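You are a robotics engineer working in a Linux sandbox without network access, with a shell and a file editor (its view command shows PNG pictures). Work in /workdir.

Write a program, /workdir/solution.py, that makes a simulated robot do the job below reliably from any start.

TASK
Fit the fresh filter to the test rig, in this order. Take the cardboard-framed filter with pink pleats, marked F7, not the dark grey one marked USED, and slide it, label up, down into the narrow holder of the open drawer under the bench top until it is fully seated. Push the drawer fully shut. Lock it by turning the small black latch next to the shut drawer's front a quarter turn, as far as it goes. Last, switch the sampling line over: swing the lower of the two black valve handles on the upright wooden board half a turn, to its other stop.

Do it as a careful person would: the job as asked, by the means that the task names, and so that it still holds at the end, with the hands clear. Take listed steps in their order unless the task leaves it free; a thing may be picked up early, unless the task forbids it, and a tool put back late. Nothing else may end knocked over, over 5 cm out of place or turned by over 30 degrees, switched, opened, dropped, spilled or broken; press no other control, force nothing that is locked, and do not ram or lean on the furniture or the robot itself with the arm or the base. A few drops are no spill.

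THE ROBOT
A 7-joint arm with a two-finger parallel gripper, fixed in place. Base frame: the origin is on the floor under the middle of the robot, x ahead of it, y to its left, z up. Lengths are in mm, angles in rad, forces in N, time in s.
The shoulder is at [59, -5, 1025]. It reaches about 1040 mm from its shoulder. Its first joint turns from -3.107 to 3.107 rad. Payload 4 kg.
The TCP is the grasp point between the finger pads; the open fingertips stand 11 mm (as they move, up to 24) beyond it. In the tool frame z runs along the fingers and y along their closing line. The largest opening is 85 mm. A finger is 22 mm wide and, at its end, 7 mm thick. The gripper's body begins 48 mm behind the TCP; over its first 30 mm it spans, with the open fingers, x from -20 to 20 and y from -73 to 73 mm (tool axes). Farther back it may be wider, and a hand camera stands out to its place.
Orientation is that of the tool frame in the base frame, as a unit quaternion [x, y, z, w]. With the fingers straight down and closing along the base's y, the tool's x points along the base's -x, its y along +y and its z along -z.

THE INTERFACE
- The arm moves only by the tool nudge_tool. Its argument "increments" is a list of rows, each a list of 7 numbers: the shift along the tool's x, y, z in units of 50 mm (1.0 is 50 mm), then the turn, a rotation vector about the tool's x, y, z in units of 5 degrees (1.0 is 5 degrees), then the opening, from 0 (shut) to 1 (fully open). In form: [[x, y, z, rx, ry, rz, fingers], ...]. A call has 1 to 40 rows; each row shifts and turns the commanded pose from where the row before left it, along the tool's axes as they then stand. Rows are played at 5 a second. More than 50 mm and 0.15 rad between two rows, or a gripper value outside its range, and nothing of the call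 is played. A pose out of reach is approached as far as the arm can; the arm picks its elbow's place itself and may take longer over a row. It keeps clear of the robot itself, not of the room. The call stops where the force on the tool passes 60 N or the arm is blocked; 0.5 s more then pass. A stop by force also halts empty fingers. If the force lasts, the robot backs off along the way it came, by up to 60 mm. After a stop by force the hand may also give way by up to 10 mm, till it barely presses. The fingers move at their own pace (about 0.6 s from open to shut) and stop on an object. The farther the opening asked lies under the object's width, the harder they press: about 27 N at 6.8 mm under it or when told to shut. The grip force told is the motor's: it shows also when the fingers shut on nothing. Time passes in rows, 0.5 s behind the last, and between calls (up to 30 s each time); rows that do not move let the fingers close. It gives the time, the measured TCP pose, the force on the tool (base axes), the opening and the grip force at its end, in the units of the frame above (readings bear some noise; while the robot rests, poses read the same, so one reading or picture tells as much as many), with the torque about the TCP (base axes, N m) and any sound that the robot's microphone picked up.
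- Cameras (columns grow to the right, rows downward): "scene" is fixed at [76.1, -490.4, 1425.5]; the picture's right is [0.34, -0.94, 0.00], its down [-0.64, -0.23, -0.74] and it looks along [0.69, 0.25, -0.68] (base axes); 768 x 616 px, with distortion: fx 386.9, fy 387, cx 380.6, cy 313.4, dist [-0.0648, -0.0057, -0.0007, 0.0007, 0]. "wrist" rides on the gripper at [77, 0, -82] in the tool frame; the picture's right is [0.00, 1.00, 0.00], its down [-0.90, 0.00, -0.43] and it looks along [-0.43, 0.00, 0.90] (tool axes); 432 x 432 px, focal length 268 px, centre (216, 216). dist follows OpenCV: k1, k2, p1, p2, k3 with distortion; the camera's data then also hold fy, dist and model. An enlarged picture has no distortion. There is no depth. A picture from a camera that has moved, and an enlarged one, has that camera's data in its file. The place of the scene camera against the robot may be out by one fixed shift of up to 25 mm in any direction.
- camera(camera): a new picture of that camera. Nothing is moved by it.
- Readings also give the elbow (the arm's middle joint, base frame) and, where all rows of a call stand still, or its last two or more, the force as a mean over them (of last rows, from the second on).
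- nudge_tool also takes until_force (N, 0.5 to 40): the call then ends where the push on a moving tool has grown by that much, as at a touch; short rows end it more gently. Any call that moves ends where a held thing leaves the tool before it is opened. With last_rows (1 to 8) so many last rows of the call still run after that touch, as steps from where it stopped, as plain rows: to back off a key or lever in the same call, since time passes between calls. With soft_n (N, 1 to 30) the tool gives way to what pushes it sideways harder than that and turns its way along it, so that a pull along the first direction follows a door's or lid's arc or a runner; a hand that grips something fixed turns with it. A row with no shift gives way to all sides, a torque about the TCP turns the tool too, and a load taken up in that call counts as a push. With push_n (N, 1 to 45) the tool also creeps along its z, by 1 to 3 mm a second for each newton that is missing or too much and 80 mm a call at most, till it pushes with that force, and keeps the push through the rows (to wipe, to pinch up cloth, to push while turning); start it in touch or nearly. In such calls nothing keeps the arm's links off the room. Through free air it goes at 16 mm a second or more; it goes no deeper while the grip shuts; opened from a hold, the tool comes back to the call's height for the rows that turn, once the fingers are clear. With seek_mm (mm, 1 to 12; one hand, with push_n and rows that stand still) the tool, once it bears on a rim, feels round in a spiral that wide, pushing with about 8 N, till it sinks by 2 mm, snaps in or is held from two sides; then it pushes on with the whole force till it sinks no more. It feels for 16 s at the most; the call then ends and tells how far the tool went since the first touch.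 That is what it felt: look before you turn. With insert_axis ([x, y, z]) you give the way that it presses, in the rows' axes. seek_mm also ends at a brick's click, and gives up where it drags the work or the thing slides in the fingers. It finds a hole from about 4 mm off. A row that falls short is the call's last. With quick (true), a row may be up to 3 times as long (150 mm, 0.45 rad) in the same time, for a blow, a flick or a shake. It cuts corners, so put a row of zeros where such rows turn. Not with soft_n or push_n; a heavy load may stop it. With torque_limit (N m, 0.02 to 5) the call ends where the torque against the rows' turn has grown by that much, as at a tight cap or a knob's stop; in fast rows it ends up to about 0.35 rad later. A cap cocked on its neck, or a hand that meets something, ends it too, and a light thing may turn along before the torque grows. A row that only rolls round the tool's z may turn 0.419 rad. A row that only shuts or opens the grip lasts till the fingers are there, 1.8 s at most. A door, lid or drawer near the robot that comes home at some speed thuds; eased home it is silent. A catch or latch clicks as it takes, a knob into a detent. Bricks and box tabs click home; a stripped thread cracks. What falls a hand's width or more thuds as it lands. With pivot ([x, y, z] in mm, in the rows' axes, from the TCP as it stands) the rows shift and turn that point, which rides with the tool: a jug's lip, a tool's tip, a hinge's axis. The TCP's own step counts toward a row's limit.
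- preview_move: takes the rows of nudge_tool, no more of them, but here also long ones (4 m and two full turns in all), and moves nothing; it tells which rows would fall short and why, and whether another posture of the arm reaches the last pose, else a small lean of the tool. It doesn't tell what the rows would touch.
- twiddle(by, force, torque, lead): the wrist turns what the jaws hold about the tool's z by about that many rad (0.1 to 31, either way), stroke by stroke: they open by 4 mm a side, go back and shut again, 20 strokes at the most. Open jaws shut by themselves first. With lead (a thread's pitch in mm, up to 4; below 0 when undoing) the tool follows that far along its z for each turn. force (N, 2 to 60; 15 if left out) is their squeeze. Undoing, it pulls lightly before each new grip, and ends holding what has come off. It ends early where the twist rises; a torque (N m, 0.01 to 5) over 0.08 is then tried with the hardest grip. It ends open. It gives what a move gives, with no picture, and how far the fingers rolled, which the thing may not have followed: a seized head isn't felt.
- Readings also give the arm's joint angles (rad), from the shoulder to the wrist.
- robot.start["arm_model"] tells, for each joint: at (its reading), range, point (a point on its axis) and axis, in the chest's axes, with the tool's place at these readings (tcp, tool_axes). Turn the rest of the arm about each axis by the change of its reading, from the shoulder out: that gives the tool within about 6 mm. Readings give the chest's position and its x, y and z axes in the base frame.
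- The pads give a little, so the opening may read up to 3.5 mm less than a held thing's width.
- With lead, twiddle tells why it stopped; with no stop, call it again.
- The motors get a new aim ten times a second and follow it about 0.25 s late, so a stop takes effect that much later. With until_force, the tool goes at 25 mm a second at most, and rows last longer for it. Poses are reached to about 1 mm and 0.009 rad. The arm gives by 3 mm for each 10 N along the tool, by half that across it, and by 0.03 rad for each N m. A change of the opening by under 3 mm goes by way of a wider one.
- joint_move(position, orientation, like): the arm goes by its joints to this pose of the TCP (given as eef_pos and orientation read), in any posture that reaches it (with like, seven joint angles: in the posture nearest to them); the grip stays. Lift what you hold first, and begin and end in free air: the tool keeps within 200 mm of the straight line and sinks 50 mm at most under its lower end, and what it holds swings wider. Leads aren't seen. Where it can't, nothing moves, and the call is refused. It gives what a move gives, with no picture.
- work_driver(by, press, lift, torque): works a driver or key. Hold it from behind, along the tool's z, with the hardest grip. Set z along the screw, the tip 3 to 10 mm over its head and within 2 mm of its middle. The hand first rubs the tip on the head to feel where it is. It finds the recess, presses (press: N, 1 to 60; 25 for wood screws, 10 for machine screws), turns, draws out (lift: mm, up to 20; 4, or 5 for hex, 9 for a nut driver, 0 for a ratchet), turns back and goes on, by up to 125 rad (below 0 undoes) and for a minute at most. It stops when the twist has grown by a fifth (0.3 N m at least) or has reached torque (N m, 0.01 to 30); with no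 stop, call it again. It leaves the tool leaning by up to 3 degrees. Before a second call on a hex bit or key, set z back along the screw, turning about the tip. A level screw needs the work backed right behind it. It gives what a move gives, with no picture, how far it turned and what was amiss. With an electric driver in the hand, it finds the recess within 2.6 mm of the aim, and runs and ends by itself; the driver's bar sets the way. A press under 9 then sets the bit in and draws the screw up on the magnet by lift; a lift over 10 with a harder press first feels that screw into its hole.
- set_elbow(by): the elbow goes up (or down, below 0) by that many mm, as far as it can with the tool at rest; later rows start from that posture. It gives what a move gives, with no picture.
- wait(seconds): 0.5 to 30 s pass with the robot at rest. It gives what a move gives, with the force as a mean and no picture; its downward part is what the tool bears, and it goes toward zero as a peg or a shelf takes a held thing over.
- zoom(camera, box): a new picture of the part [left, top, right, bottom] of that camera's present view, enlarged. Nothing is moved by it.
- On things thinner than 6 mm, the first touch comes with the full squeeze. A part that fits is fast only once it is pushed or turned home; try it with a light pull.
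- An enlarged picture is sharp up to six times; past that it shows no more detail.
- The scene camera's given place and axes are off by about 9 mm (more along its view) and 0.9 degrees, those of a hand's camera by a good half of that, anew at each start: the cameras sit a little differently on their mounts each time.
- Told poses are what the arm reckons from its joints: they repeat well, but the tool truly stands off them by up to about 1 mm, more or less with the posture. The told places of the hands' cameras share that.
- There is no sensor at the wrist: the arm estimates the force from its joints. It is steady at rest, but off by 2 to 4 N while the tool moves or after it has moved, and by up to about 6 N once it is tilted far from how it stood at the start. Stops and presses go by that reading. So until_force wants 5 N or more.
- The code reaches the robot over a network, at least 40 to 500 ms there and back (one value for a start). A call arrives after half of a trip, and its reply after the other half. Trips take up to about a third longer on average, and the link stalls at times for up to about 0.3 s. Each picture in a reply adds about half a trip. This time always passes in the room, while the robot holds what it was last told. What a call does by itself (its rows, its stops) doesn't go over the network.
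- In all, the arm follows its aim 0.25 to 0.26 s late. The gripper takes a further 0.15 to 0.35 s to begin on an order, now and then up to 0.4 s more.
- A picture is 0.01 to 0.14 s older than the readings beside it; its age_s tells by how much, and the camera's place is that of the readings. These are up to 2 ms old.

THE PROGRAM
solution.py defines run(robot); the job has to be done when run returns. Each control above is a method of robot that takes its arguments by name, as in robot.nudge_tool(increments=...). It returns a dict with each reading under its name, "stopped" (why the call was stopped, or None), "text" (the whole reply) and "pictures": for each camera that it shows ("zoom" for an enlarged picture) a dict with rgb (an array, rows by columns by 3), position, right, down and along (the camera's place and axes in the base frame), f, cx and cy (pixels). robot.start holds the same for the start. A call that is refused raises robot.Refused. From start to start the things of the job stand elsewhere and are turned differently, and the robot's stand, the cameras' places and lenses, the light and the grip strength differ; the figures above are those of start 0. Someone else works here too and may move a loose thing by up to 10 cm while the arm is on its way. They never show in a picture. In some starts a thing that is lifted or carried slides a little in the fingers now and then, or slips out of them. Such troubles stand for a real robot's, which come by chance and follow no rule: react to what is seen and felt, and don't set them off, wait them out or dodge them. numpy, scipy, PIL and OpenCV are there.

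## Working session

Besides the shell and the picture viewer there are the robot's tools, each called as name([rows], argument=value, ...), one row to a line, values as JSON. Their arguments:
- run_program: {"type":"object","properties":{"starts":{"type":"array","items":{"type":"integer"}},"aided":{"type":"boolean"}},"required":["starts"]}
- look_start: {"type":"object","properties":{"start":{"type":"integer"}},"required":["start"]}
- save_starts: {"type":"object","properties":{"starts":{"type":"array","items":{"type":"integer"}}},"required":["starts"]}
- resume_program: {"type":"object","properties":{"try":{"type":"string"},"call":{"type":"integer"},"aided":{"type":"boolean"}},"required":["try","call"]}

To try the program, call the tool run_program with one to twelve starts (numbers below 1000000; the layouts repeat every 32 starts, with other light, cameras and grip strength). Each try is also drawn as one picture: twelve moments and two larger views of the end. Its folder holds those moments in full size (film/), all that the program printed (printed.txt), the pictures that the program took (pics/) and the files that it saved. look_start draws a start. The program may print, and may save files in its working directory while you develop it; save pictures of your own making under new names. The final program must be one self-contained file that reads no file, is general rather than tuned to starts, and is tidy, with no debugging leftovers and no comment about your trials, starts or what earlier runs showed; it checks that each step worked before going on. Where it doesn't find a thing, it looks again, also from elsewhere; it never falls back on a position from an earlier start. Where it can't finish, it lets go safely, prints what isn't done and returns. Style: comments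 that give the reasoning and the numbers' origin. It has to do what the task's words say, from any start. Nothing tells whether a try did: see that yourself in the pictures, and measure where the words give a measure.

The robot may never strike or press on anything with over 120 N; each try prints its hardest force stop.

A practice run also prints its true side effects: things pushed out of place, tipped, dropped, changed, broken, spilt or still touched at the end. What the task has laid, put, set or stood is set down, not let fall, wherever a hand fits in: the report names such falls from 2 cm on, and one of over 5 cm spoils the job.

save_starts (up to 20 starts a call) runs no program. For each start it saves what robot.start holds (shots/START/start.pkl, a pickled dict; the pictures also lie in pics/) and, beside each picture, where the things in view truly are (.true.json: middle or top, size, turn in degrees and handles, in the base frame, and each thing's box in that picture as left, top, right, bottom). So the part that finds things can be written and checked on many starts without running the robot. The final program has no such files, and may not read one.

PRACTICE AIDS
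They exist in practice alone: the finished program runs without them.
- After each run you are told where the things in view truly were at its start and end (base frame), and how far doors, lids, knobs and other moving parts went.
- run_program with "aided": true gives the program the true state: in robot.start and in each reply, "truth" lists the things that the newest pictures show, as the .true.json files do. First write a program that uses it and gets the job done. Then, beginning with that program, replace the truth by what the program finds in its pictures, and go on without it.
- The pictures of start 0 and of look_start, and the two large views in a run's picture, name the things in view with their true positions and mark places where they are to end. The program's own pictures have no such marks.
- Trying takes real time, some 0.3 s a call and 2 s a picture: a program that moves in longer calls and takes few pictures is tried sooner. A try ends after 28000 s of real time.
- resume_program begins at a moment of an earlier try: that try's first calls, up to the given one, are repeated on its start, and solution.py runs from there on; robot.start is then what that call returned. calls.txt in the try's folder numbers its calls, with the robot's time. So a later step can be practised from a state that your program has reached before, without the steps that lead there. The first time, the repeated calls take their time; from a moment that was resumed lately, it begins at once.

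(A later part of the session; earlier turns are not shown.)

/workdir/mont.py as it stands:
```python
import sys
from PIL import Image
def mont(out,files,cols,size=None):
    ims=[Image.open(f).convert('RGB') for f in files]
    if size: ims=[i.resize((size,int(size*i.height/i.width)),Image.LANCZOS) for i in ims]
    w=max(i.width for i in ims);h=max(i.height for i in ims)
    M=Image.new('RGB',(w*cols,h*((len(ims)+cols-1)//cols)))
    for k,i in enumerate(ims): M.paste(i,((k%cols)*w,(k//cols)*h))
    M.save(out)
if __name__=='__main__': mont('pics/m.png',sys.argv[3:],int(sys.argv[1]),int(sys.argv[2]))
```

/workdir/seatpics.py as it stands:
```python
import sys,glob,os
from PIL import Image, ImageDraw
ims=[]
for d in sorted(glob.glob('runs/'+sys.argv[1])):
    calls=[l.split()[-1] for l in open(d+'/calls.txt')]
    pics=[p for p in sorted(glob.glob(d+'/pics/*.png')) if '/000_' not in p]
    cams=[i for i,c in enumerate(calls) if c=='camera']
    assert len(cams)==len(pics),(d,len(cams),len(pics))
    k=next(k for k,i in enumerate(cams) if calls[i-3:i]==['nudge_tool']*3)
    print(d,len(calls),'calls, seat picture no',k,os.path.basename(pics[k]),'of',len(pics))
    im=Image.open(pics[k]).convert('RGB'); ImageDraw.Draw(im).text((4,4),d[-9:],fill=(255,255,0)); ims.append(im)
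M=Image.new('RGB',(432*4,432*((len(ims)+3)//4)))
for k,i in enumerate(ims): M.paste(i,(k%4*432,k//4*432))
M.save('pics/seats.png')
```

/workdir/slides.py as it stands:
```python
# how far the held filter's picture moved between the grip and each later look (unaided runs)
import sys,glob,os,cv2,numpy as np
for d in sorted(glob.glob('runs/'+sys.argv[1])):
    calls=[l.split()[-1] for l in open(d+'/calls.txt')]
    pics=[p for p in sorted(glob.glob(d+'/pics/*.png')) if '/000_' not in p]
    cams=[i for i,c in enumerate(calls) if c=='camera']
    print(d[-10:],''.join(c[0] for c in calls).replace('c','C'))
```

run_program(starts=[224238,434543,63985,937362,517171,177783,711128,384410,832859,106687])

```text
start 224238: the program ran to its end; ended at 188 s after 66 calls; force stops 0; side effects: none; picture: runs/024_start224238/film.png
truly, at the start (base frame, mm): fine filter middle [801.0, -295.0, 950.0], turned -144.0 degrees; holder in the filter drawer top [565.0, -200.0, 695.0], turned -90.0 degrees; filter drawer middle [467.0, -199.0, 717.0], slid to 390.0 (shut 0.0, open 390.0); drawer latch middle [671.0, -266.0, 755.0], turned to 90.0 degrees (shut 0.0, open 90.0); lower sample valve middle [853.0, 12.0, 972.0], turned to -90.0 degrees (shut -90.0, open 90.0); upper pressure valve middle [852.0, 29.0, 1089.0], turned to 90.0 degrees (shut -90.0, open 90.0)
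truly, at the end (base frame, mm): filter drawer middle [857.0, -199.0, 717.0], slid to -0.0 (shut 0.0, open 390.0); drawer latch middle [671.0, -261.0, 750.0], turned to -0.0 degrees (shut 0.0, open 90.0); lower sample valve middle [852.0, 32.0, 972.0], turned to 90.0 degrees (shut -90.0, open 90.0); upper pressure valve middle [852.0, 29.0, 1089.0], turned to 90.0 degrees (shut -90.0, open 90.0); valve board middle [898.0, 26.0, 1018.0], turned -90.0 degrees; upstream sample tube middle [948.0, 214.0, 1074.0]; downstream earth lead middle [967.0, -108.0, 995.0]; downstream pressure tube middle [922.0, -230.0, 1098.0]; diluter tube middle [1020.0, 23.0, 1003.0]; upstream pressure tube middle [918.0, 296.0, 1090.0]; board earth lead middle [952.0, 204.0, 913.0]; upstream clamp knob middle [958.0, 260.0, 1006.0], turned to 0.0 degrees (shut 0.0, open 180.0); downstream sample tube middle [918.0, -279.0, 1041.0]; upstream probe carriage middle [970.0, 313.0, 993.0], slid to -0.0 (shut -20.0, open 40.0); valve earth lead middle [1071.0, 168.0, 1000.0]; downstream earth clip middle [986.0, -283.0, 995.0], turned -90.0 degrees
truly, parts that move: filter drawer slides from 0 (shut) to 390 (open) mm: 390 at the start, -0 to 390 on the way, -0 at the end; drawer latch turns from 0 (shut) to 90 (open) degrees: 90 at the start, -0 to 90 on the way, -0 at the end; lower sample valve turns from -90 (shut) to 90 (open) degrees: -90 at the start, -90 to 90 on the way, 90 at the end; upper pressure valve turns from -90 (shut) to 90 (open) degrees: 90 at the start, 90 to 90 on the way, 90 at the end; downstream clamp knob turns from 0 (shut) to 180 (open) degrees: 0 at the start, 0 to 0 on the way, 0 at the end; downstream probe carriage slides from -20 (shut) to 40 (open) mm: -0 at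 the start, -0 to -0 on the way, -0 at the end; upstream clamp knob turns from 0 (shut) to 180 (open) degrees: 0 at the start, 0 to 0 on the way, 0 at the end; upstream probe carriage slides from -20 (shut) to 40 (open) mm: -0 at the start, -0 to -0 on the way, -0 at the end
The filter is seated, the drawer shut and locked, and the valve switched.

start 434543: the program ran to its end; ended at 171 s after 64 calls; force stops 0; side effects: none; picture: runs/024_start434543/film.png
truly, at the start (base frame, mm): fine filter middle [666.0, 301.0, 950.0], turned -113.0 degrees; holder in the filter drawer top [541.0, 187.0, 695.0], turned -45.0 degrees; filter drawer middle [470.0, 119.0, 717.0], slid to 390.0 (shut 0.0, open 390.0); drawer latch middle [663.0, 216.0, 755.0], turned to 90.0 degrees (shut 0.0, open 90.0); lower sample valve middle [594.0, 541.0, 972.0], turned to -90.0 degrees (shut -90.0, open 90.0)
truly, at the end (base frame, mm): filter drawer middle [746.0, 395.0, 717.0], slid to -0.0 (shut 0.0, open 390.0); drawer latch middle [659.0, 219.0, 750.0], turned to -0.0 degrees (shut 0.0, open 90.0); lower sample valve middle [581.0, 555.0, 972.0], turned to 90.0 degrees (shut -90.0, open 90.0); upper pressure valve middle [582.0, 553.0, 1089.0], turned to 90.0 degrees (shut -90.0, open 90.0); valve board middle [618.0, 583.0, 1018.0], turned -46.0 degrees; board earth clip middle [563.0, 647.0, 946.0], turned -46.0 degrees; upstream sample tube middle [520.0, 752.0, 1074.0]; downstream earth lead middle [761.0, 537.0, 995.0]; downstream pressure tube middle [815.0, 418.0, 1098.0]; diluter tube middle [706.0, 666.0, 1004.0]; upstream pressure tube middle [441.0, 789.0, 1090.0]; board earth lead middle [530.0, 747.0, 913.0]; downstream sample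 tube middle [847.0, 381.0, 1041.0]; clogged filter middle [769.0, 250.0, 950.0], turned -45.0 degrees; valve earth lead middle [640.0, 805.0, 1000.0]; upstream probe carriage middle [464.0, 836.0, 993.0], slid to -0.0 (shut -20.0, open 40.0)
truly, parts that move: filter drawer slides from 0 (shut) to 390 (open) mm: 390 at the start, -0 to 390 on the way, -0 at the end; drawer latch turns from 0 (shut) to 90 (open) degrees: 90 at the start, -0 to 90 on the way, -0 at the end; lower sample valve turns from -90 (shut) to 90 (open) degrees: -90 at the start, -90 to 90 on the way, 90 at the end; upper pressure valve turns from -90 (shut) to 90 (open) degrees: 90 at the start, 90 to 90 on the way, 90 at the end; downstream probe carriage slides from -20 (shut) to 40 (open) mm: -0 at the start, -0 to -0 on the way, -0 at the end; downstream clamp knob turns from 0 (shut) to 180 (open) degrees: 0 at the start, 0 to 0 on the way, 0 at the end; upstream clamp knob turns from 0 (shut) to 180 (open) degrees: 0 at the start, 0 to 0 on the way, 0 at the end; clear key slides from 0 (shut) to 2 (open) mm: -0 at the start, -0 to -0 on the way, -0 at the end
The filter is seated, the drawer shut and locked, and the valve switched.

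start 63985: the program ran to its end; ended at 184 s after 67 calls; force stops 0; side effects: none; picture: runs/024_start63985/film.png
truly, at the start (base frame, mm): fine filter middle [536.0, 225.0, 950.0], turned -144.0 degrees; holder in the filter drawer top [541.0, -95.0, 695.0], turned -45.0 degrees; filter drawer middle [471.0, -164.0, 717.0], slid to 390.0 (shut 0.0, open 390.0); drawer latch middle [663.0, -67.0, 755.0], turned to 90.0 degrees (shut 0.0, open 90.0); lower sample valve middle [594.0, 258.0, 972.0], turned to -90.0 degrees (shut -90.0, open 90.0); upstream pressure tube middle [439.0, 505.0, 1090.0]; upper pressure valve middle [582.0, 270.0, 1089.0], turned to 90.0 degrees (shut -90.0, open 90.0); upstream sample tube middle [519.0, 469.0, 1074.0]; upstream clamp knob middle [493.0, 508.0, 1006.0], turned to 0.0 degrees (shut 0.0, open 180.0); board earth clip middle [561.0, 364.0, 946.0], turned -45.0 degrees; upstream probe carriage middle [464.0, 553.0, 993.0], slid to -0.0 (shut -20.0, open 40.0); valve board middle [617.0, 301.0, 1018.0], turned -45.0 degrees; board earth lead middle [529.0, 464.0, 913.0]; upstream earth clip middle [417.0, 611.0, 997.0], turned -45.0 degrees; upstream probe stand middle [446.0, 598.0, 1025.0], turned -45.0 degrees
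truly, at the end (base frame, mm): filter drawer middle [746.0, 112.0, 717.0], slid to -0.0 (shut 0.0, open 390.0); drawer latch middle [659.0, -63.0, 750.0], turned to -0.0 degrees (shut 0.0, open 90.0); lower sample valve middle [581.0, 271.0, 972.0], turned to 90.0 degrees (shut -90.0, open 90.0); upper pressure valve middle [583.0, 269.0, 1089.0], turned to 90.0 degrees (shut -90.0, open 90.0); valve board middle [618.0, 299.0, 1018.0], turned -45.0 degrees; upstream sample tube middle [519.0, 468.0, 1074.0]; downstream earth lead middle [761.0, 254.0, 995.0]; downstream pressure tube middle [815.0, 136.0, 1099.0]; diluter tube middle [706.0, 384.0, 1003.0]; clogged filter middle [705.0, 31.0, 950.0], turned -45.0 degrees; upstream pressure tube middle [440.0, 505.0, 1090.0]; upstream clamp knob middle [493.0, 508.0, 1006.0], turned to 0.0 degrees (shut 0.0, open 180.0); downstream sample tube middle [847.0, 98.0, 1041.0]; board earth lead middle [529.0, 464.0, 914.0]; valve earth lead middle [639.0, 522.0, 1000.0]; upstream probe carriage middle [464.0, 553.0, 993.0], slid to -0.0 (shut -20.0, open 40.0)
truly, parts that move: filter drawer slides from 0 (shut) to 390 (open) mm: 390 at the start, -0 to 390 on the way, -0 at the end; drawer latch turns from 0 (shut) to 90 (open) degrees: 90 at the start, -0 to 90 on the way, -0 at the end; lower sample valve turns from -90 (shut) to 90 (open) degrees: -90 at the start, -90 to 90 on the way, 90 at the end; upper pressure valve turns from -90 (shut) to 90 (open) degrees: 90 at the start, 90 to 90 on the way, 90 at the end; upstream clamp knob turns from 0 (shut) to 180 (open) degrees: 0 at the start, 0 to 0 on the way, 0 at the end; upstream probe carriage slides from -20 (shut) to 40 (open) mm: -0 at the start, -0 to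 -0 on the way, -0 at the end; downstream probe carriage slides from -20 (shut) to 40 (open) mm: -0 at the start, -0 to -0 on the way, -0 at the end; downstream clamp knob turns from 0 (shut) to 180 (open) degrees: 0 at the start, 0 to 0 on the way, 0 at the end
The filter is seated, the drawer shut and locked, and the valve switched.

start 937362: the program ran to its end; ended at 175 s after 64 calls; force stops 0; side effects: none; picture: runs/024_start937362/film.png
truly, at the start (base frame, mm): fine filter middle [497.0, 518.0, 950.0], turned -167.0 degrees; holder in the filter drawer top [550.0, 315.0, 695.0], turned 0.0 degrees; filter drawer middle [549.0, 217.0, 717.0], slid to 390.0 (shut 0.0, open 390.0); drawer latch middle [616.0, 421.0, 755.0], turned to 90.0 degrees (shut 0.0, open 90.0); lower sample valve middle [338.0, 603.0, 972.0], turned to -90.0 degrees (shut -90.0, open 90.0); upper pressure valve middle [321.0, 602.0, 1089.0], turned to 90.0 degrees (shut -90.0, open 90.0); valve board middle [324.0, 649.0, 1018.0], turned 0.0 degrees; upstream pressure tube middle [54.0, 668.0, 1090.0]; upstream sample tube middle [135.0, 698.0, 1074.0]
truly, at the end (base frame, mm): filter drawer middle [549.0, 607.0, 717.0], slid to -0.0 (shut 0.0, open 390.0); drawer latch middle [611.0, 421.0, 750.0], turned to 0.0 degrees (shut 0.0, open 90.0); lower sample valve middle [318.0, 602.0, 972.0], turned to 90.0 degrees (shut -90.0, open 90.0); upper pressure valve middle [321.0, 602.0, 1089.0], turned to 90.0 degrees (shut -90.0, open 90.0); valve board middle [324.0, 648.0, 1018.0], turned 0.0 degrees; upstream sample tube middle [136.0, 698.0, 1074.0]; downstream earth lead middle [458.0, 717.0, 995.0]; downstream pressure tube middle [580.0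, 672.0, 1098.0]; upstream pressure tube middle [54.0, 668.0, 1090.0]; clogged filter middle [632.0, 520.0, 950.0], turned 0.0 degrees; upstream clamp knob middle [90.0, 708.0, 1006.0], turned to 0.0 degrees (shut 0.0, open 180.0); board earth lead middle [146.0, 702.0, 913.0]; downstream sample tube middle [629.0, 669.0, 1041.0]; valve earth lead middle [182.0, 821.0, 1000.0]; upstream probe carriage middle [37.0, 720.0, 993.0], slid to -0.0 (shut -20.0, open 40.0); downstream earth clip middle [633.0, 736.0, 995.0], turned 0.0 degrees
truly, parts that move: filter drawer slides from 0 (shut) to 390 (open) mm: 390 at the start, -0 to 390 on the way, -0 at the end; drawer latch turns from 0 (shut) to 90 (open) degrees: 90 at the start, -0 to 90 on the way, 0 at the end; lower sample valve turns from -90 (shut) to 90 (open) degrees: -90 at the start, -90 to 90 on the way, 90 at the end; upper pressure valve turns from -90 (shut) to 90 (open) degrees: 90 at the start, 90 to 90 on the way, 90 at the end; downstream probe carriage slides from -20 (shut) to 40 (open) mm: -0 at the start, -0 to -0 on the way, -0 at the end; downstream clamp knob turns from 0 (shut) to 180 (open) degrees: 0 at the start, 0 to 0 on the way, 0 at the end; upstream clamp knob turns from 0 (shut) to 180 (open) degrees: 0 at the start, 0 to 0 on the way, 0 at the end; clear key slides from 0 (shut) to 2 (open) mm: -0 at the start, -0 to -0 on the way, -0 at the end
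The filter is seated, the drawer shut and locked, and the valve switched.

start 517171: the program ran to its end; ended at 209 s after 71 calls; force stops 0; side effects: none; picture: runs/024_start517171/film.png
truly, at the start (base frame, mm): fine filter middle [664.0, -459.0, 950.0], turned 83.0 degrees; holder in the filter drawer top [415.0, -550.0, 695.0], turned -90.0 degrees; filter drawer middle [317.0, -549.0, 717.0], slid to 390.0 (shut 0.0, open 390.0); drawer latch middle [521.0, -616.0, 755.0], turned to 90.0 degrees (shut 0.0, open 90.0); lower sample valve middle [703.0, -338.0, 972.0], turned to -90.0 degrees (shut -90.0, open 90.0)
truly, at the end (base frame, mm): filter drawer middle [707.0, -549.0, 717.0], slid to -0.0 (shut 0.0, open 390.0); drawer latch middle [521.0, -611.0, 750.0], turned to -0.0 degrees (shut 0.0, open 90.0); lower sample valve middle [704.0, -318.0, 972.0], turned to 89.9 degrees (shut -90.0, open 90.0); upper pressure valve middle [704.0, -320.0, 1089.0], turned to 90.0 degrees (shut -90.0, open 90.0); valve board middle [750.0, -324.0, 1018.0], turned -91.0 degrees; board earth clip middle [757.0, -240.0, 946.0], turned -91.0 degrees; clogged filter middle [620.0, -594.0, 950.0], turned -90.0 degrees; upstream sample tube middle [800.0, -136.0, 1074.0]; downstream earth lead middle [818.0, -458.0, 995.0]; downstream pressure tube middle [772.0, -580.0, 1098.0]; diluter tube middle [871.0, -329.0, 1004.0]; upstream pressure tube middle [770.0, -54.0, 1090.0]; upstream clamp knob middle [808.0, -90.0, 1006.0], turned to 0.0 degrees (shut 0.0, open 180.0); board earth lead middle [803.0, -146.0, 912.0]; downstream sample tube middle [768.0, -629.0, 1041.0]; upstream probe carriage middle [820.0, -37.0, 993.0], slid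 to -0.0 (shut -20.0, open 40.0)
truly, parts that move: filter drawer slides from 0 (shut) to 390 (open) mm: 390 at the start, -0 to 390 on the way, -0 at the end; drawer latch turns from 0 (shut) to 90 (open) degrees: 90 at the start, -0 to 90 on the way, -0 at the end; lower sample valve turns from -90 (shut) to 90 (open) degrees: -90 at the start, -90 to 89.9 on the way, 89.9 at the end; upper pressure valve turns from -90 (shut) to 90 (open) degrees: 90 at the start, 90 to 90 on the way, 90 at the end; downstream probe carriage slides from -20 (shut) to 40 (open) mm: -0 at the start, -0 to -0 on the way, -0 at the end; downstream clamp knob turns from 0 (shut) to 180 (open) degrees: 0 at the start, 0 to 0 on the way, 0 at the end; upstream clamp knob turns from 0 (shut) to 180 (open) degrees: 0 at the start, 0 to 0 on the way, 0 at the end; purge key slides from 0 (shut) to 2 (open) mm: -0 at the start, -0 to -0 on the way, -0 at the end
The filter is seated, the drawer shut and locked, and the valve switched.

start 177783: the program ran to its end; ended at 183 s after 67 calls; force stops 0; side effects: none; picture: runs/024_start177783/film.png
truly, at the start (base frame, mm): fine filter middle [488.0, 560.0, 950.0], turned 55.0 degrees; holder in the filter drawer top [541.0, 188.0, 695.0], turned -45.0 degrees; filter drawer middle [470.0, 119.0, 717.0], slid to 390.0 (shut 0.0, open 390.0); drawer latch middle [663.0, 216.0, 755.0], turned to 90.0 degrees (shut 0.0, open 90.0); lower sample valve middle [594.0, 541.0, 972.0], turned to -90.0 degrees (shut -90.0, open 90.0); upper pressure valve middle [582.0, 553.0, 1089.0], turned to 90.0 degrees (shut -90.0, open 90.0); clogged filter middle [729.0, 289.0, 950.0], turned -45.0 degrees; valve board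 middle [617.0, 583.0, 1018.0], turned -45.0 degrees
truly, at the end (base frame, mm): filter drawer middle [746.0, 395.0, 717.0], slid to -0.0 (shut 0.0, open 390.0); drawer latch middle [659.0, 220.0, 750.0], turned to -0.0 degrees (shut 0.0, open 90.0); lower sample valve middle [580.0, 555.0, 972.0], turned to 90.0 degrees (shut -90.0, open 90.0); upper pressure valve middle [582.0, 553.0, 1089.0], turned to 90.0 degrees (shut -90.0, open 90.0); valve board middle [617.0, 584.0, 1018.0], turned -45.0 degrees; upstream sample tube middle [519.0, 752.0, 1074.0]; downstream earth lead middle [760.0, 537.0, 995.0]; downstream pressure tube middle [815.0, 419.0, 1098.0]; diluter tube middle [706.0, 667.0, 1004.0]; clogged filter middle [729.0, 289.0, 950.0], turned -45.0 degrees; upstream pressure tube middle [439.0, 789.0, 1090.0]; board earth lead middle [529.0, 747.0, 912.0]; downstream sample tube middle [847.0, 382.0, 1041.0]; valve earth lead middle [639.0, 806.0, 1000.0]; upstream probe carriage middle [464.0, 836.0, 993.0], slid to -0.0 (shut -20.0, open 40.0); downstream earth clip middle [897.0, 426.0, 995.0], turned -45.0 degrees
truly, parts that move: filter drawer slides from 0 (shut) to 390 (open) mm: 390 at the start, -0 to 390 on the way, -0 at the end; drawer latch turns from 0 (shut) to 90 (open) degrees: 90 at the start, -0 to 90 on the way, -0 at the end; lower sample valve turns from -90 (shut) to 90 (open) degrees: -90 at the start, -90 to 90 on the way, 90 at the end; upper pressure valve turns from -90 (shut) to 90 (open) degrees: 90 at the start, 90 to 90 on the way, 90 at the end; upstream clamp knob turns from 0 (shut) to 180 (open) degrees: 0 at the start, 0 to 0 on the way, 0 at the end; upstream probe carriage slides from -20 (shut) to 40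 (open) mm: -0 at the start, -0 to -0 on the way, -0 at the end; downstream probe carriage slides from -20 (shut) to 40 (open) mm: -0 at the start, -0 to -0 on the way, -0 at the end; downstream clamp knob turns from 0 (shut) to 180 (open) degrees: 0 at the start, 0 to 0 on the way, 0 at the end
The filter is seated, the drawer shut and locked, and the valve switched.

start 711128: the program ran to its end; ended at 200 s after 77 calls; force stops 0; side effects: none; picture: runs/024_start711128/film.png
truly, at the start (base frame, mm): fine filter middle [558.0, 414.0, 950.0], turned -135.0 degrees; holder in the filter drawer top [612.0, 117.0, 695.0], turned -45.0 degrees; filter drawer middle [541.0, 48.0, 717.0], slid to 390.0 (shut 0.0, open 390.0); drawer latch middle [733.0, 145.0, 755.0], turned to 90.0 degrees (shut 0.0, open 90.0); lower sample valve middle [665.0, 471.0, 972.0], turned to -90.0 degrees (shut -90.0, open 90.0)
truly, at the end (base frame, mm): filter drawer middle [817.0, 324.0, 717.0], slid to -0.0 (shut 0.0, open 390.0); drawer latch middle [730.0, 149.0, 750.0], turned to -0.0 degrees (shut 0.0, open 90.0); lower sample valve middle [650.0, 483.0, 972.0], turned to 90.0 degrees (shut -90.0, open 90.0); upper pressure valve middle [652.0, 481.0, 1089.0], turned to 90.0 degrees (shut -90.0, open 90.0); valve board middle [687.0, 511.0, 1018.0], turned -46.0 degrees; upstream sample tube middle [590.0, 681.0, 1074.0]; downstream earth lead middle [831.0, 466.0, 995.0]; downstream pressure tube middle [885.0, 347.0, 1098.0]; clogged filter middle [806.0, 212.0, 950.0], turned -45.0 degrees; upstream pressure tube middle [511.0, 718.0, 1090.0]; board earth lead middle [600.0, 676.0, 913.0]; downstream sample tube middle [917.0, 310.0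, 1041.0]; upstream probe carriage middle [535.0, 766.0, 993.0], slid to -0.0 (shut -20.0, open 40.0); downstream earth clip middle [968.0, 356.0, 995.0], turned -45.0 degrees; upstream probe stand middle [517.0, 810.0, 1025.0], turned -45.0 degrees
truly, parts that move: filter drawer slides from 0 (shut) to 390 (open) mm: 390 at the start, -0 to 390 on the way, -0 at the end; drawer latch turns from 0 (shut) to 90 (open) degrees: 90 at the start, -0 to 90 on the way, -0 at the end; lower sample valve turns from -90 (shut) to 90 (open) degrees: -90 at the start, -90 to 90 on the way, 90 at the end; upper pressure valve turns from -90 (shut) to 90 (open) degrees: 90 at the start, 90 to 90 on the way, 90 at the end; upstream clamp knob turns from 0 (shut) to 180 (open) degrees: 0 at the start, 0 to 0 on the way, 0 at the end; upstream probe carriage slides from -20 (shut) to 40 (open) mm: -0 at the start, -0 to -0 on the way, -0 at the end; downstream probe carriage slides from -20 (shut) to 40 (open) mm: -0 at the start, -0 to -0 on the way, -0 at the end; downstream clamp knob turns from 0 (shut) to 180 (open) degrees: 0 at the start, 0 to 0 on the way, 0 at the end
The filter is seated, the drawer shut and locked, and the valve switched.

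start 384410: the program ran to its end; ended at 191 s after 70 calls; force stops 0; side effects: none; picture: runs/024_start384410/film.png
truly, at the start (base frame, mm): fine filter middle [685.0, 390.0, 950.0], turned -128.0 degrees; holder in the filter drawer top [541.0, 187.0, 695.0], turned -45.0 degrees; filter drawer middle [470.0, 119.0, 717.0], slid to 390.0 (shut 0.0, open 390.0); drawer latch middle [663.0, 216.0, 755.0], turned to 90.0 degrees (shut 0.0, open 90.0); lower sample valve middle [594.0, 541.0, 972.0], turned to -90.0 degrees (shut -90.0, open 90.0)
truly, at the end (base frame, mm): filter drawer middle [746.0, 395.0, 717.0], slid to -0.0 (shut 0.0, open 390.0); drawer latch middle [659.0, 219.0, 750.0], turned to 0.0 degrees (shut 0.0, open 90.0); lower sample valve middle [581.0, 554.0, 972.0], turned to 89.8 degrees (shut -90.0, open 90.0); upper pressure valve middle [583.0, 552.0, 1089.0], turned to 90.0 degrees (shut -90.0, open 90.0); valve board middle [618.0, 582.0, 1018.0], turned -46.0 degrees; upstream sample tube middle [520.0, 751.0, 1074.0]; downstream earth lead middle [761.0, 537.0, 995.0]; downstream pressure tube middle [815.0, 418.0, 1098.0]; upstream pressure tube middle [441.0, 788.0, 1090.0]; board earth lead middle [530.0, 747.0, 913.0]; downstream sample tube middle [847.0, 381.0, 1041.0]; upstream probe carriage middle [464.0, 836.0, 993.0], slid to -0.0 (shut -20.0, open 40.0); downstream earth clip middle [897.0, 426.0, 995.0], turned -45.0 degrees; upstream probe stand middle [446.0, 880.0, 1025.0], turned -45.0 degrees
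truly, parts that move: filter drawer slides from 0 (shut) to 390 (open) mm: 390 at the start, -0 to 390 on the way, -0 at the end; drawer latch turns from 0 (shut) to 90 (open) degrees: 90 at the start, -0 to 90 on the way, 0 at the end; lower sample valve turns from -90 (shut) to 90 (open) degrees: -90 at the start, -90 to 89.8 on the way, 89.8 at the end; upper pressure valve turns from -90 (shut) to 90 (open) degrees: 90 at the start, 90 to 90 on the way, 90 at the end; downstream clamp knob turns from 0 (shut) to 180 (open) degrees: 0 at the start, 0 to 0 on the way, 0 at the end; downstream probe carriage slides from -20 (shut) to 40 (open) mm: -0 at the start, -0 to -0 on the way, -0 at the end; upstream clamp knob turns from 0 (shut) to 180 (open) degrees: 0 at the start, 0 to 0 on the way, 0 at the end; upstream probe carriage slides from -20 (shut) to 40 (open) mm: -0 at the start, -0 to -0 on the way, -0 at the end
The filter is seated, the drawer shut and locked, and the valve switched.

start 832859: the program ran to its end; ended at 177 s after 69 calls; force stops 0; side effects: none; picture: runs/024_start832859/film.png
truly, at the start (base frame, mm): fine filter middle [502.0, 484.0, 950.0], turned -179.0 degrees; holder in the filter drawer top [541.0, 188.0, 695.0], turned -45.0 degrees; filter drawer middle [470.0, 119.0, 717.0], slid to 390.0 (shut 0.0, open 390.0); drawer latch middle [663.0, 216.0, 755.0], turned to 90.0 degrees (shut 0.0, open 90.0); lower sample valve middle [594.0, 541.0, 972.0], turned to -90.0 degrees (shut -90.0, open 90.0); upper pressure valve middle [582.0, 553.0, 1089.0], turned to 90.0 degrees (shut -90.0, open 90.0)
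truly, at the end (base frame, mm): filter drawer middle [746.0, 395.0, 717.0], slid to -0.0 (shut 0.0, open 390.0); drawer latch middle [659.0, 220.0, 750.0], turned to -0.0 degrees (shut 0.0, open 90.0); lower sample valve middle [580.0, 556.0, 972.0], turned to 90.0 degrees (shut -90.0, open 90.0); upper pressure valve middle [582.0, 554.0, 1089.0], turned to 90.0 degrees (shut -90.0, open 90.0); valve board middle [617.0, 584.0, 1018.0], turned -45.0 degrees; upstream sample tube middle [519.0, 752.0, 1074.0]; downstream earth lead middle [761.0, 537.0, 995.0]; downstream pressure tube middle [815.0, 419.0, 1098.0]; upstream pressure tube middle [440.0, 789.0, 1090.0]; clogged filter middle [741.0, 277.0, 950.0], turned -45.0 degrees; upstream clamp knob middle [493.0, 791.0, 1006.0], turned to 0.0 degrees (shut 0.0, open 180.0); board earth lead middle [529.0, 747.0, 912.0]; downstream sample tube middle [847.0, 382.0, 1041.0]; valve earth lead middle [639.0, 806.0, 1000.0]; upstream probe carriage middle [464.0, 836.0, 993.0], slid to -0.0 (shut -20.0, open 40.0); downstream earth clip middle [897.0, 426.0, 995.0], turned -45.0 degrees
truly, parts that move: filter drawer slides from 0 (shut) to 390 (open) mm: 390 at the start, -0 to 390 on the way, -0 at the end; drawer latch turns from 0 (shut) to 90 (open) degrees: 90 at the start, -0 to 90 on the way, -0 at the end; lower sample valve turns from -90 (shut) to 90 (open) degrees: -90 at the start, -90 to 90 on the way, 90 at the end; upper pressure valve turns from -90 (shut) to 90 (open) degrees: 90 at the start, 90 to 90 on the way, 90 at the end; upstream clamp knob turns from 0 (shut) to 180 (open) degrees: 0 at the start, 0 to 0 on the way, 0 at the end; upstream probe carriage slides from -20 (shut) to 40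 (open) mm: -0 at the start, -0 to -0 on the way, -0 at the end; downstream probe carriage slides from -20 (shut) to 40 (open) mm: -0 at the start, -0 to -0 on the way, -0 at the end; downstream clamp knob turns from 0 (shut) to 180 (open) degrees: 0 at the start, 0 to 0 on the way, 0 at the end
The filter is seated, the drawer shut and locked, and the valve switched.

start 106687: the program ran to its end; ended at 193 s after 70 calls; force stops 0; side effects: none; picture: runs/024_start106687/film.png
truly, at the start (base frame, mm): fine filter middle [462.0, 596.0, 950.0], turned 159.0 degrees; holder in the filter drawer top [450.0, 415.0, 695.0], turned 0.0 degrees; filter drawer middle [449.0, 317.0, 717.0], slid to 390.0 (shut 0.0, open 390.0); drawer latch middle [516.0, 521.0, 755.0], turned to 90.0 degrees (shut 0.0, open 90.0); lower sample valve middle [238.0, 703.0, 972.0], turned to -90.0 degrees (shut -90.0, open 90.0)
truly, at the end (base frame, mm): filter drawer middle [449.0, 707.0, 717.0], slid to -0.0 (shut 0.0, open 390.0); drawer latch middle [511.0, 521.0, 750.0], turned to 0.0 degrees (shut 0.0, open 90.0); lower sample valve middle [217.0, 702.0, 972.0], turned to 90.0 degrees (shut -90.0, open 90.0); upper pressure valve middle [220.0, 701.0, 1089.0], turned to 90.0 degrees (shut -90.0, open 90.0); valve board middle [224.0, 747.0, 1018.0], turned -1.0 degrees; upstream sample tube middle [35.0, 799.0, 1074.0]; downstream earth lead middle [358.0, 816.0, 995.0]; downstream pressure tube middle [480.0, 770.0, 1098.0]; upstream pressure tube middle [-47.0, 769.0, 1090.0]; upstream clamp knob middle [-10.0, 808.0, 1006.0], turned to 0.0 degrees (shut 0.0, open 180.0); board earth lead middle [46.0, 803.0, 912.0]; downstream sample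 tube middle [529.0, 767.0, 1042.0]; valve earth lead middle [83.0, 921.0, 1000.0]; upstream probe carriage middle [-63.0, 820.0, 993.0], slid to -0.0 (shut -20.0, open 40.0); downstream earth clip middle [533.0, 836.0, 995.0], turned 0.0 degrees; upstream probe stand middle [-107.0, 838.0, 1025.0], turned 0.0 degrees
truly, parts that move: filter drawer slides from 0 (shut) to 390 (open) mm: 390 at the start, -0 to 390 on the way, -0 at the end; drawer latch turns from 0 (shut) to 90 (open) degrees: 90 at the start, -0 to 90 on the way, 0 at the end; lower sample valve turns from -90 (shut) to 90 (open) degrees: -90 at the start, -90 to 90 on the way, 90 at the end; upper pressure valve turns from -90 (shut) to 90 (open) degrees: 90 at the start, 90 to 90 on the way, 90 at the end; downstream clamp knob turns from 0 (shut) to 180 (open) degrees: 0 at the start, 0 to 0 on the way, 0 at the end; downstream probe carriage slides from -20 (shut) to 40 (open) mm: -0 at the start, -0 to -0 on the way, -0 at the end; upstream clamp knob turns from 0 (shut) to 180 (open) degrees: 0 at the start, 0 to 0 on the way, 0 at the end; upstream probe carriage slides from -20 (shut) to 40 (open) mm: -0 at the start, -0 to -0 on the way, -0 at the end
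The filter is seated, the drawer shut and locked, and the valve switched.
```

```bash
cd /workdir; python3 slides.py '023_*'; python3 slides.py '024_*'; python3 seatpics.py '023_*' >/dev/null; cp pics/seats.png pics/seats23.png; python3 seatpics.py '024_*' > /dev/null; cp pics/seats.png pics/seats24.png; md5sum solution.py runs/02[234]_*/solution.py | cut -c1-32 | sort | uniq -c
```

```text
tart138277 jjjCjCjCnjCnCnnCnCnCnCnCnnnCnjjnnnnCnjnnnnnnnnCnjjCnjjjjjjnnnnnnnnCj
tart291202 jjCjCjCjCnjjjCnCnnCnCnCnCnCnnnCnjjnnnnCnjnnnnnnnnCnjjCnjjjnnnnnnnnCj
tart355564 jCjjCjCjCnjCnCnnCnCnCnCnCnnnCnjjjjnnnnCnjjnnnnnnnnCnjjCnjjnnnnnnnnCj
tart480003 jCjCjCnjjjCnCnnCnCnCnCnCnnnCnjjjnnnnCnjnnnnnnnnCnjjCnjjjjnnnnnnnnCj
tart604422 jCjCjCnjCnCnnCnCnCnCnCnnnCnjjjjjjjjnnnnCnjnnnnnnnnCnjjCnjjjjnnnnnnnnCj
tart672000 jCjCjCjCnjjCnCnnCnCnCnCnCnnnCnjjjnnnnCnjnnnnnnnnCnjjjjjjCnjjjnnnnnnnnCj
tart789773 jjjCjCjCnjjjjCnCnnCnCnCnCnCnnnCnjjjnnnnCnjnnnnnnnnCnjjjCnjjnnnnnnnnCj
start80008 jjjjCjCjjCjjCnjjjjjCnCnnCnCnCnCnCnnnCnjjnnnnCnjnnnnnnnnCnjjjCnjjjjnnnnnnnnCj
tart864036 jjCjCjCjCnjjCnCnnCnCnCnCnCnnnCnjjjnnnnCnjnnnnnnnnCnjjCnjjjnnnnnnnnCj
tart960009 jjjCjCjCjCnjjjjCnCnnCnCnCnCnCnnnCnjjnnnnCnjnnnnnnnnCnjjjCnjjjjnnnnnnnnCj
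tart106687 jCjCjCjjCnjjCnCnnCnCnCnCnCnnnCnjjjnnnnCnjnnnnnnnnCnjjCnjjjjjnnnnnnnnCj
tart177783 jCjCjCnjCnCnnCnCnCnCnCnnnCnjjjnnnnCnjnnnnnnnnCnjjjjCnjjjjnnnnnnnnCj
tart224238 jCjCjCjCnjCnCnnCnCnCnCnCnnnCnjjjnnnnCnjnnnnnnnnCnjjjCnjjnnnnnnnnCj
tart384410 jCjCjCjCnjjjjCnCnnCnCnCnCnCnnnCnjjjjnnnnCnjnnnnnnnnCnjjjCnjjnnnnnnnnCj
tart434543 jCjCjCnjCnCnnCnCnCnCnCnnnCnjjjnnnnCnjnnnnnnnnCnjjjCnjjnnnnnnnnCj
tart517171 nCnCjCjjCjjCnjjCnCnnCnCnCnCnCnnnCnjjnnnnCnjjjnnnnnnnnCnjCnjjjnnnnnnnnCj
start63985 jjjCjCjCnjCnCnnCnCnCnCnCnnnCnjnnnnCnjjnnnnnnnnCnjjjjCnjjjnnnnnnnnCj
tart711128 jjjjCjCjCnjjjCnCnnCnCnCnCnCnnCnCnnnCnjjjnnnnCnjnnnnnnnnCnjjjCnjjjjjnnnnnnnnCj
tart832859 jjjCjCjCnjjjCnCnnCnCnCnCnCnnnCnjjjnnnnCnjnnnnnnnnCnjjjjCnjjnnnnnnnnCj
tart937362 jjCjCjCnjCnCnnCnCnCnCnCnnnCnjjnnnnCnjnnnnnnnnCnjCnjjjjnnnnnnnnCj
     33 8e1e04bc40cad5b0d9faae6cc970a05e
```

View /workdir/pics/seats23.png

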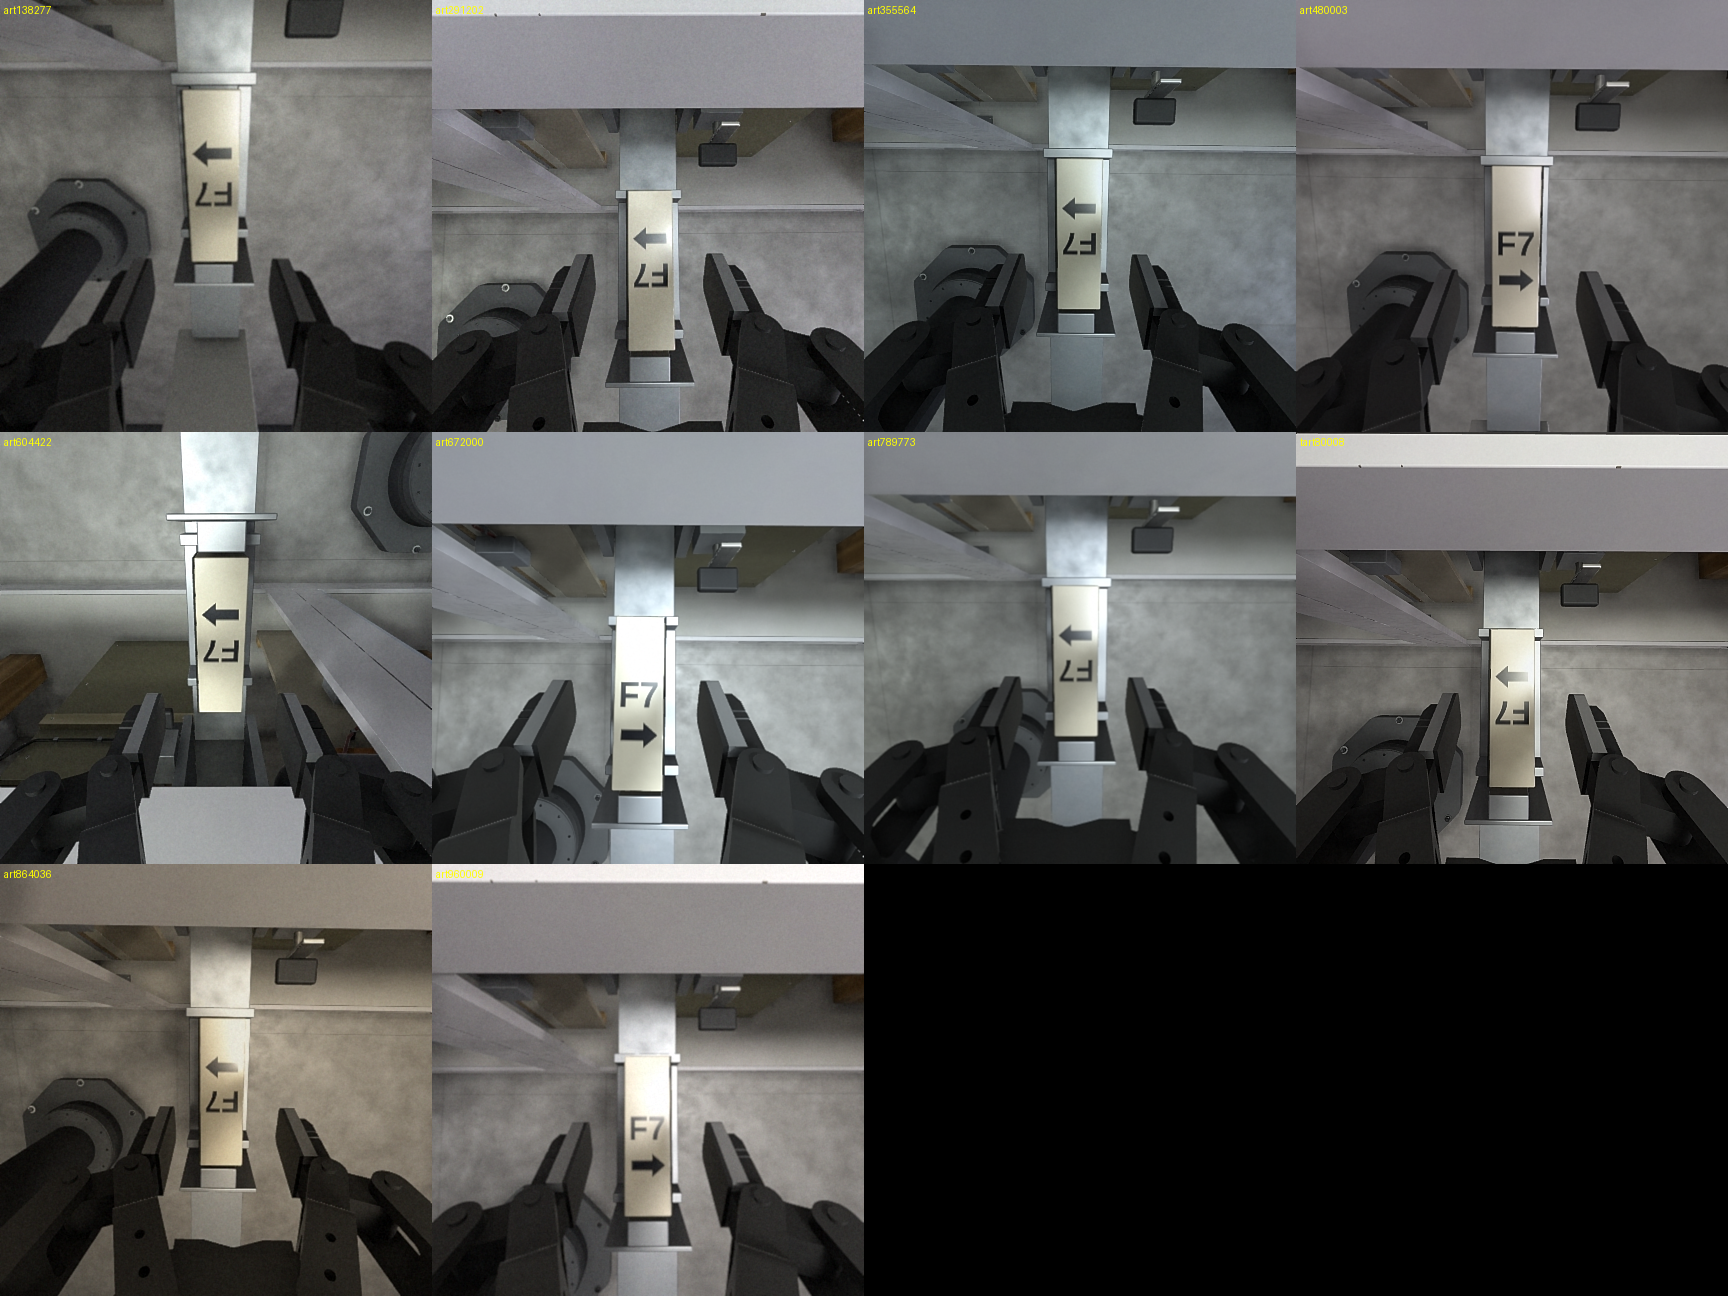

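View /workdir/pics/seats24.png

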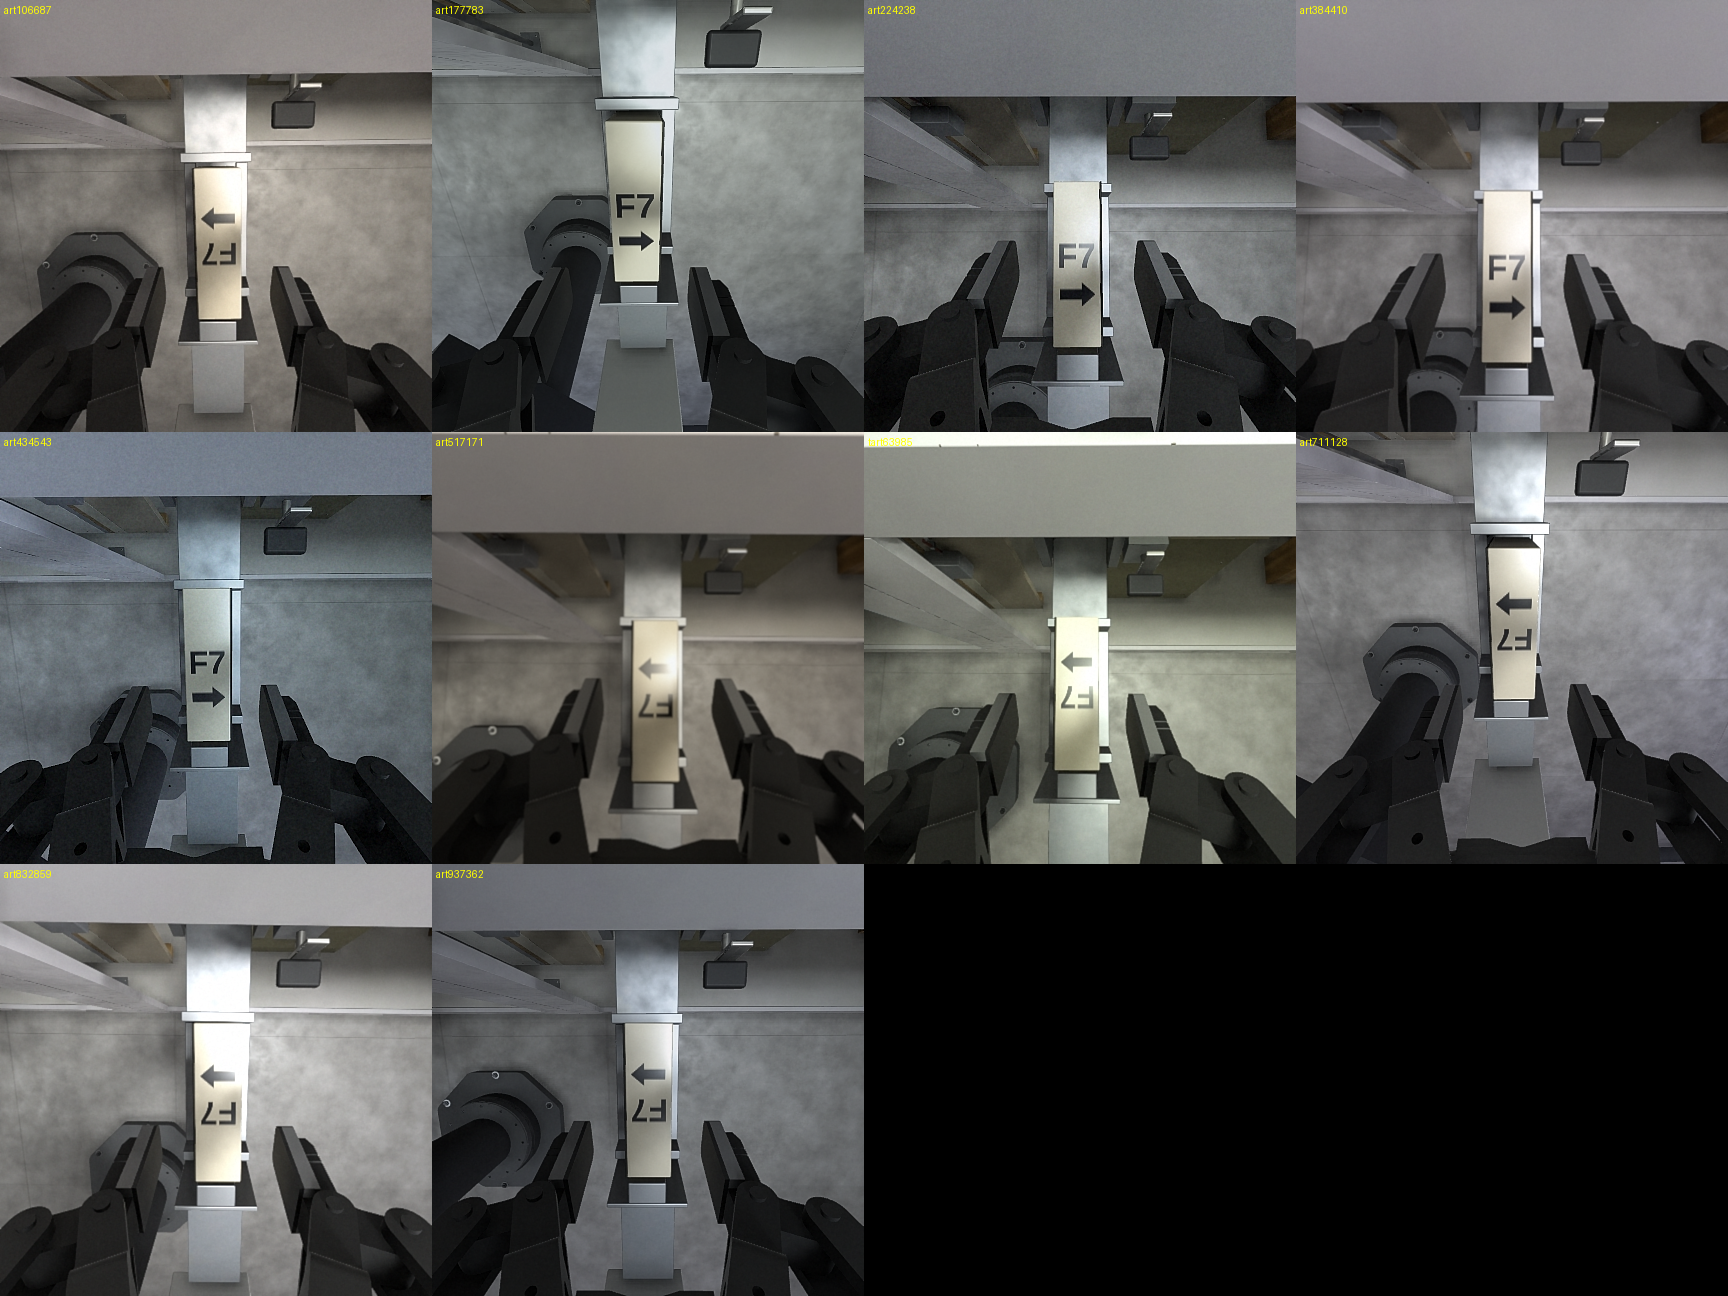

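```bash
cd /workdir; ls runs/024_start711128/pics/*_wrist.png | cat -n; for f in $(ls runs/024_start711128/pics/*_wrist.json | sed -n 7,14p); do cat $f; echo; done; sed -n 20,40p runs/024_start711128/calls.txt; python3 mont.py 4 432 $(ls runs/024_start711128/pics/*_wrist.png | sed -n 7,14p)
```

```text
     1	runs/024_start711128/pics/000_wrist.png
     2	runs/024_start711128/pics/007_wrist.png
     3	runs/024_start711128/pics/010_wrist.png
     4	runs/024_start711128/pics/012_wrist.png
     5	runs/024_start711128/pics/020_wrist.png
     6	runs/024_start711128/pics/022_wrist.png
     7	runs/024_start711128/pics/027_wrist.png
     8	runs/024_start711128/pics/029_wrist.png
     9	runs/024_start711128/pics/032_wrist.png
    10	runs/024_start711128/pics/034_wrist.png
    11	runs/024_start711128/pics/037_wrist.png
    12	runs/024_start711128/pics/040_wrist.png
    13	runs/024_start711128/pics/043_wrist.png
    14	runs/024_start711128/pics/049_wrist.png
    15	runs/024_start711128/pics/061_wrist.png
    16	runs/024_start711128/pics/075_wrist.png
    17	runs/024_start711128/pics/082_wrist.png
    18	runs/024_start711128/pics/100_wrist.png
{"position": [487.5, 449.8, 1067.8], "right": [0.6924, 0.7066, 0.1457], "down": [0.6025, -0.6774, 0.4222], "along": [0.397, -0.2046, -0.8948], "f": 268.3, "cx": 216.0, "cy": 216.0, "age_s": 0.042}
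{"position": [487.8, 449.8, 1087.3], "right": [0.6924, 0.7083, 0.1372], "down": [0.6037, -0.673, 0.4273], "along": [0.395, -0.213, -0.8936], "f": 268.3, "cx": 216.0, "cy": 216.0, "age_s": 0.021}
{"position": [675.2, 178.9, 1035.2], "right": [0.7091, -0.7051, -0.0058], "down": [-0.6363, -0.6435, 0.4256], "along": [-0.3038, -0.2981, -0.9049], "f": 268.3, "cx": 216.0, "cy": 216.0, "age_s": 0.032}
{"position": [674.9, 178.7, 916.2], "right": [0.7087, -0.7055, -0.0013], "down": [-0.6385, -0.6423, 0.4241], "along": [-0.3, -0.2997, -0.9057], "f": 268.3, "cx": 216.0, "cy": 216.0, "age_s": 0.013}
{"position": [665.7, 171.6, 914.1], "right": [0.7149, -0.6991, 0.0066], "down": [-0.6362, -0.6466, 0.4208], "along": [-0.2899, -0.3051, -0.9071], "f": 268.3, "cx": 216.0, "cy": 216.0, "age_s": 0.033}
{"position": [665.8, 171.6, 914.0], "right": [0.7148, -0.6992, 0.0072], "down": [-0.6369, -0.6467, 0.4197], "along": [-0.2889, -0.3046, -0.9076], "f": 268.3, "cx": 216.0, "cy": 216.0, "age_s": 0.043}
{"position": [666.2, 170.7, 911.6], "right": [0.7088, -0.7055, 0.0016], "down": [-0.6334, -0.6353, 0.4419], "along": [-0.3107, -0.3143, -0.897], "f": 268.3, "cx": 216.0, "cy": 216.0, "age_s": 0.02}
{"position": [665.2, 169.8, 971.0], "right": [0.709, -0.7052, 0.0016], "down": [-0.6327, -0.6352, 0.443], "along": [-0.3114, -0.3152, -0.8965], "f": 268.3, "cx": 216.0, "cy": 216.0, "age_s": 0.012}
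20 55.4 s nudge_tool
21 55.6 s camera
22 61.9 s nudge_tool
23 62.1 s camera
24 65.2 s nudge_tool
25 65.4 s camera
26 67.6 s nudge_tool
27 67.8 s camera
28 70.7 s nudge_tool
29 71.8 s nudge_tool
30 72.0 s camera
31 74.0 s nudge_tool
32 74.2 s camera
33 79.1 s nudge_tool
34 80.6 s nudge_tool
35 85.7 s nudge_tool
36 85.9 s camera
37 88.4 s nudge_tool
38 91.3 s joint_move
39 93.2 s joint_move
40 95.3 s joint_move
```

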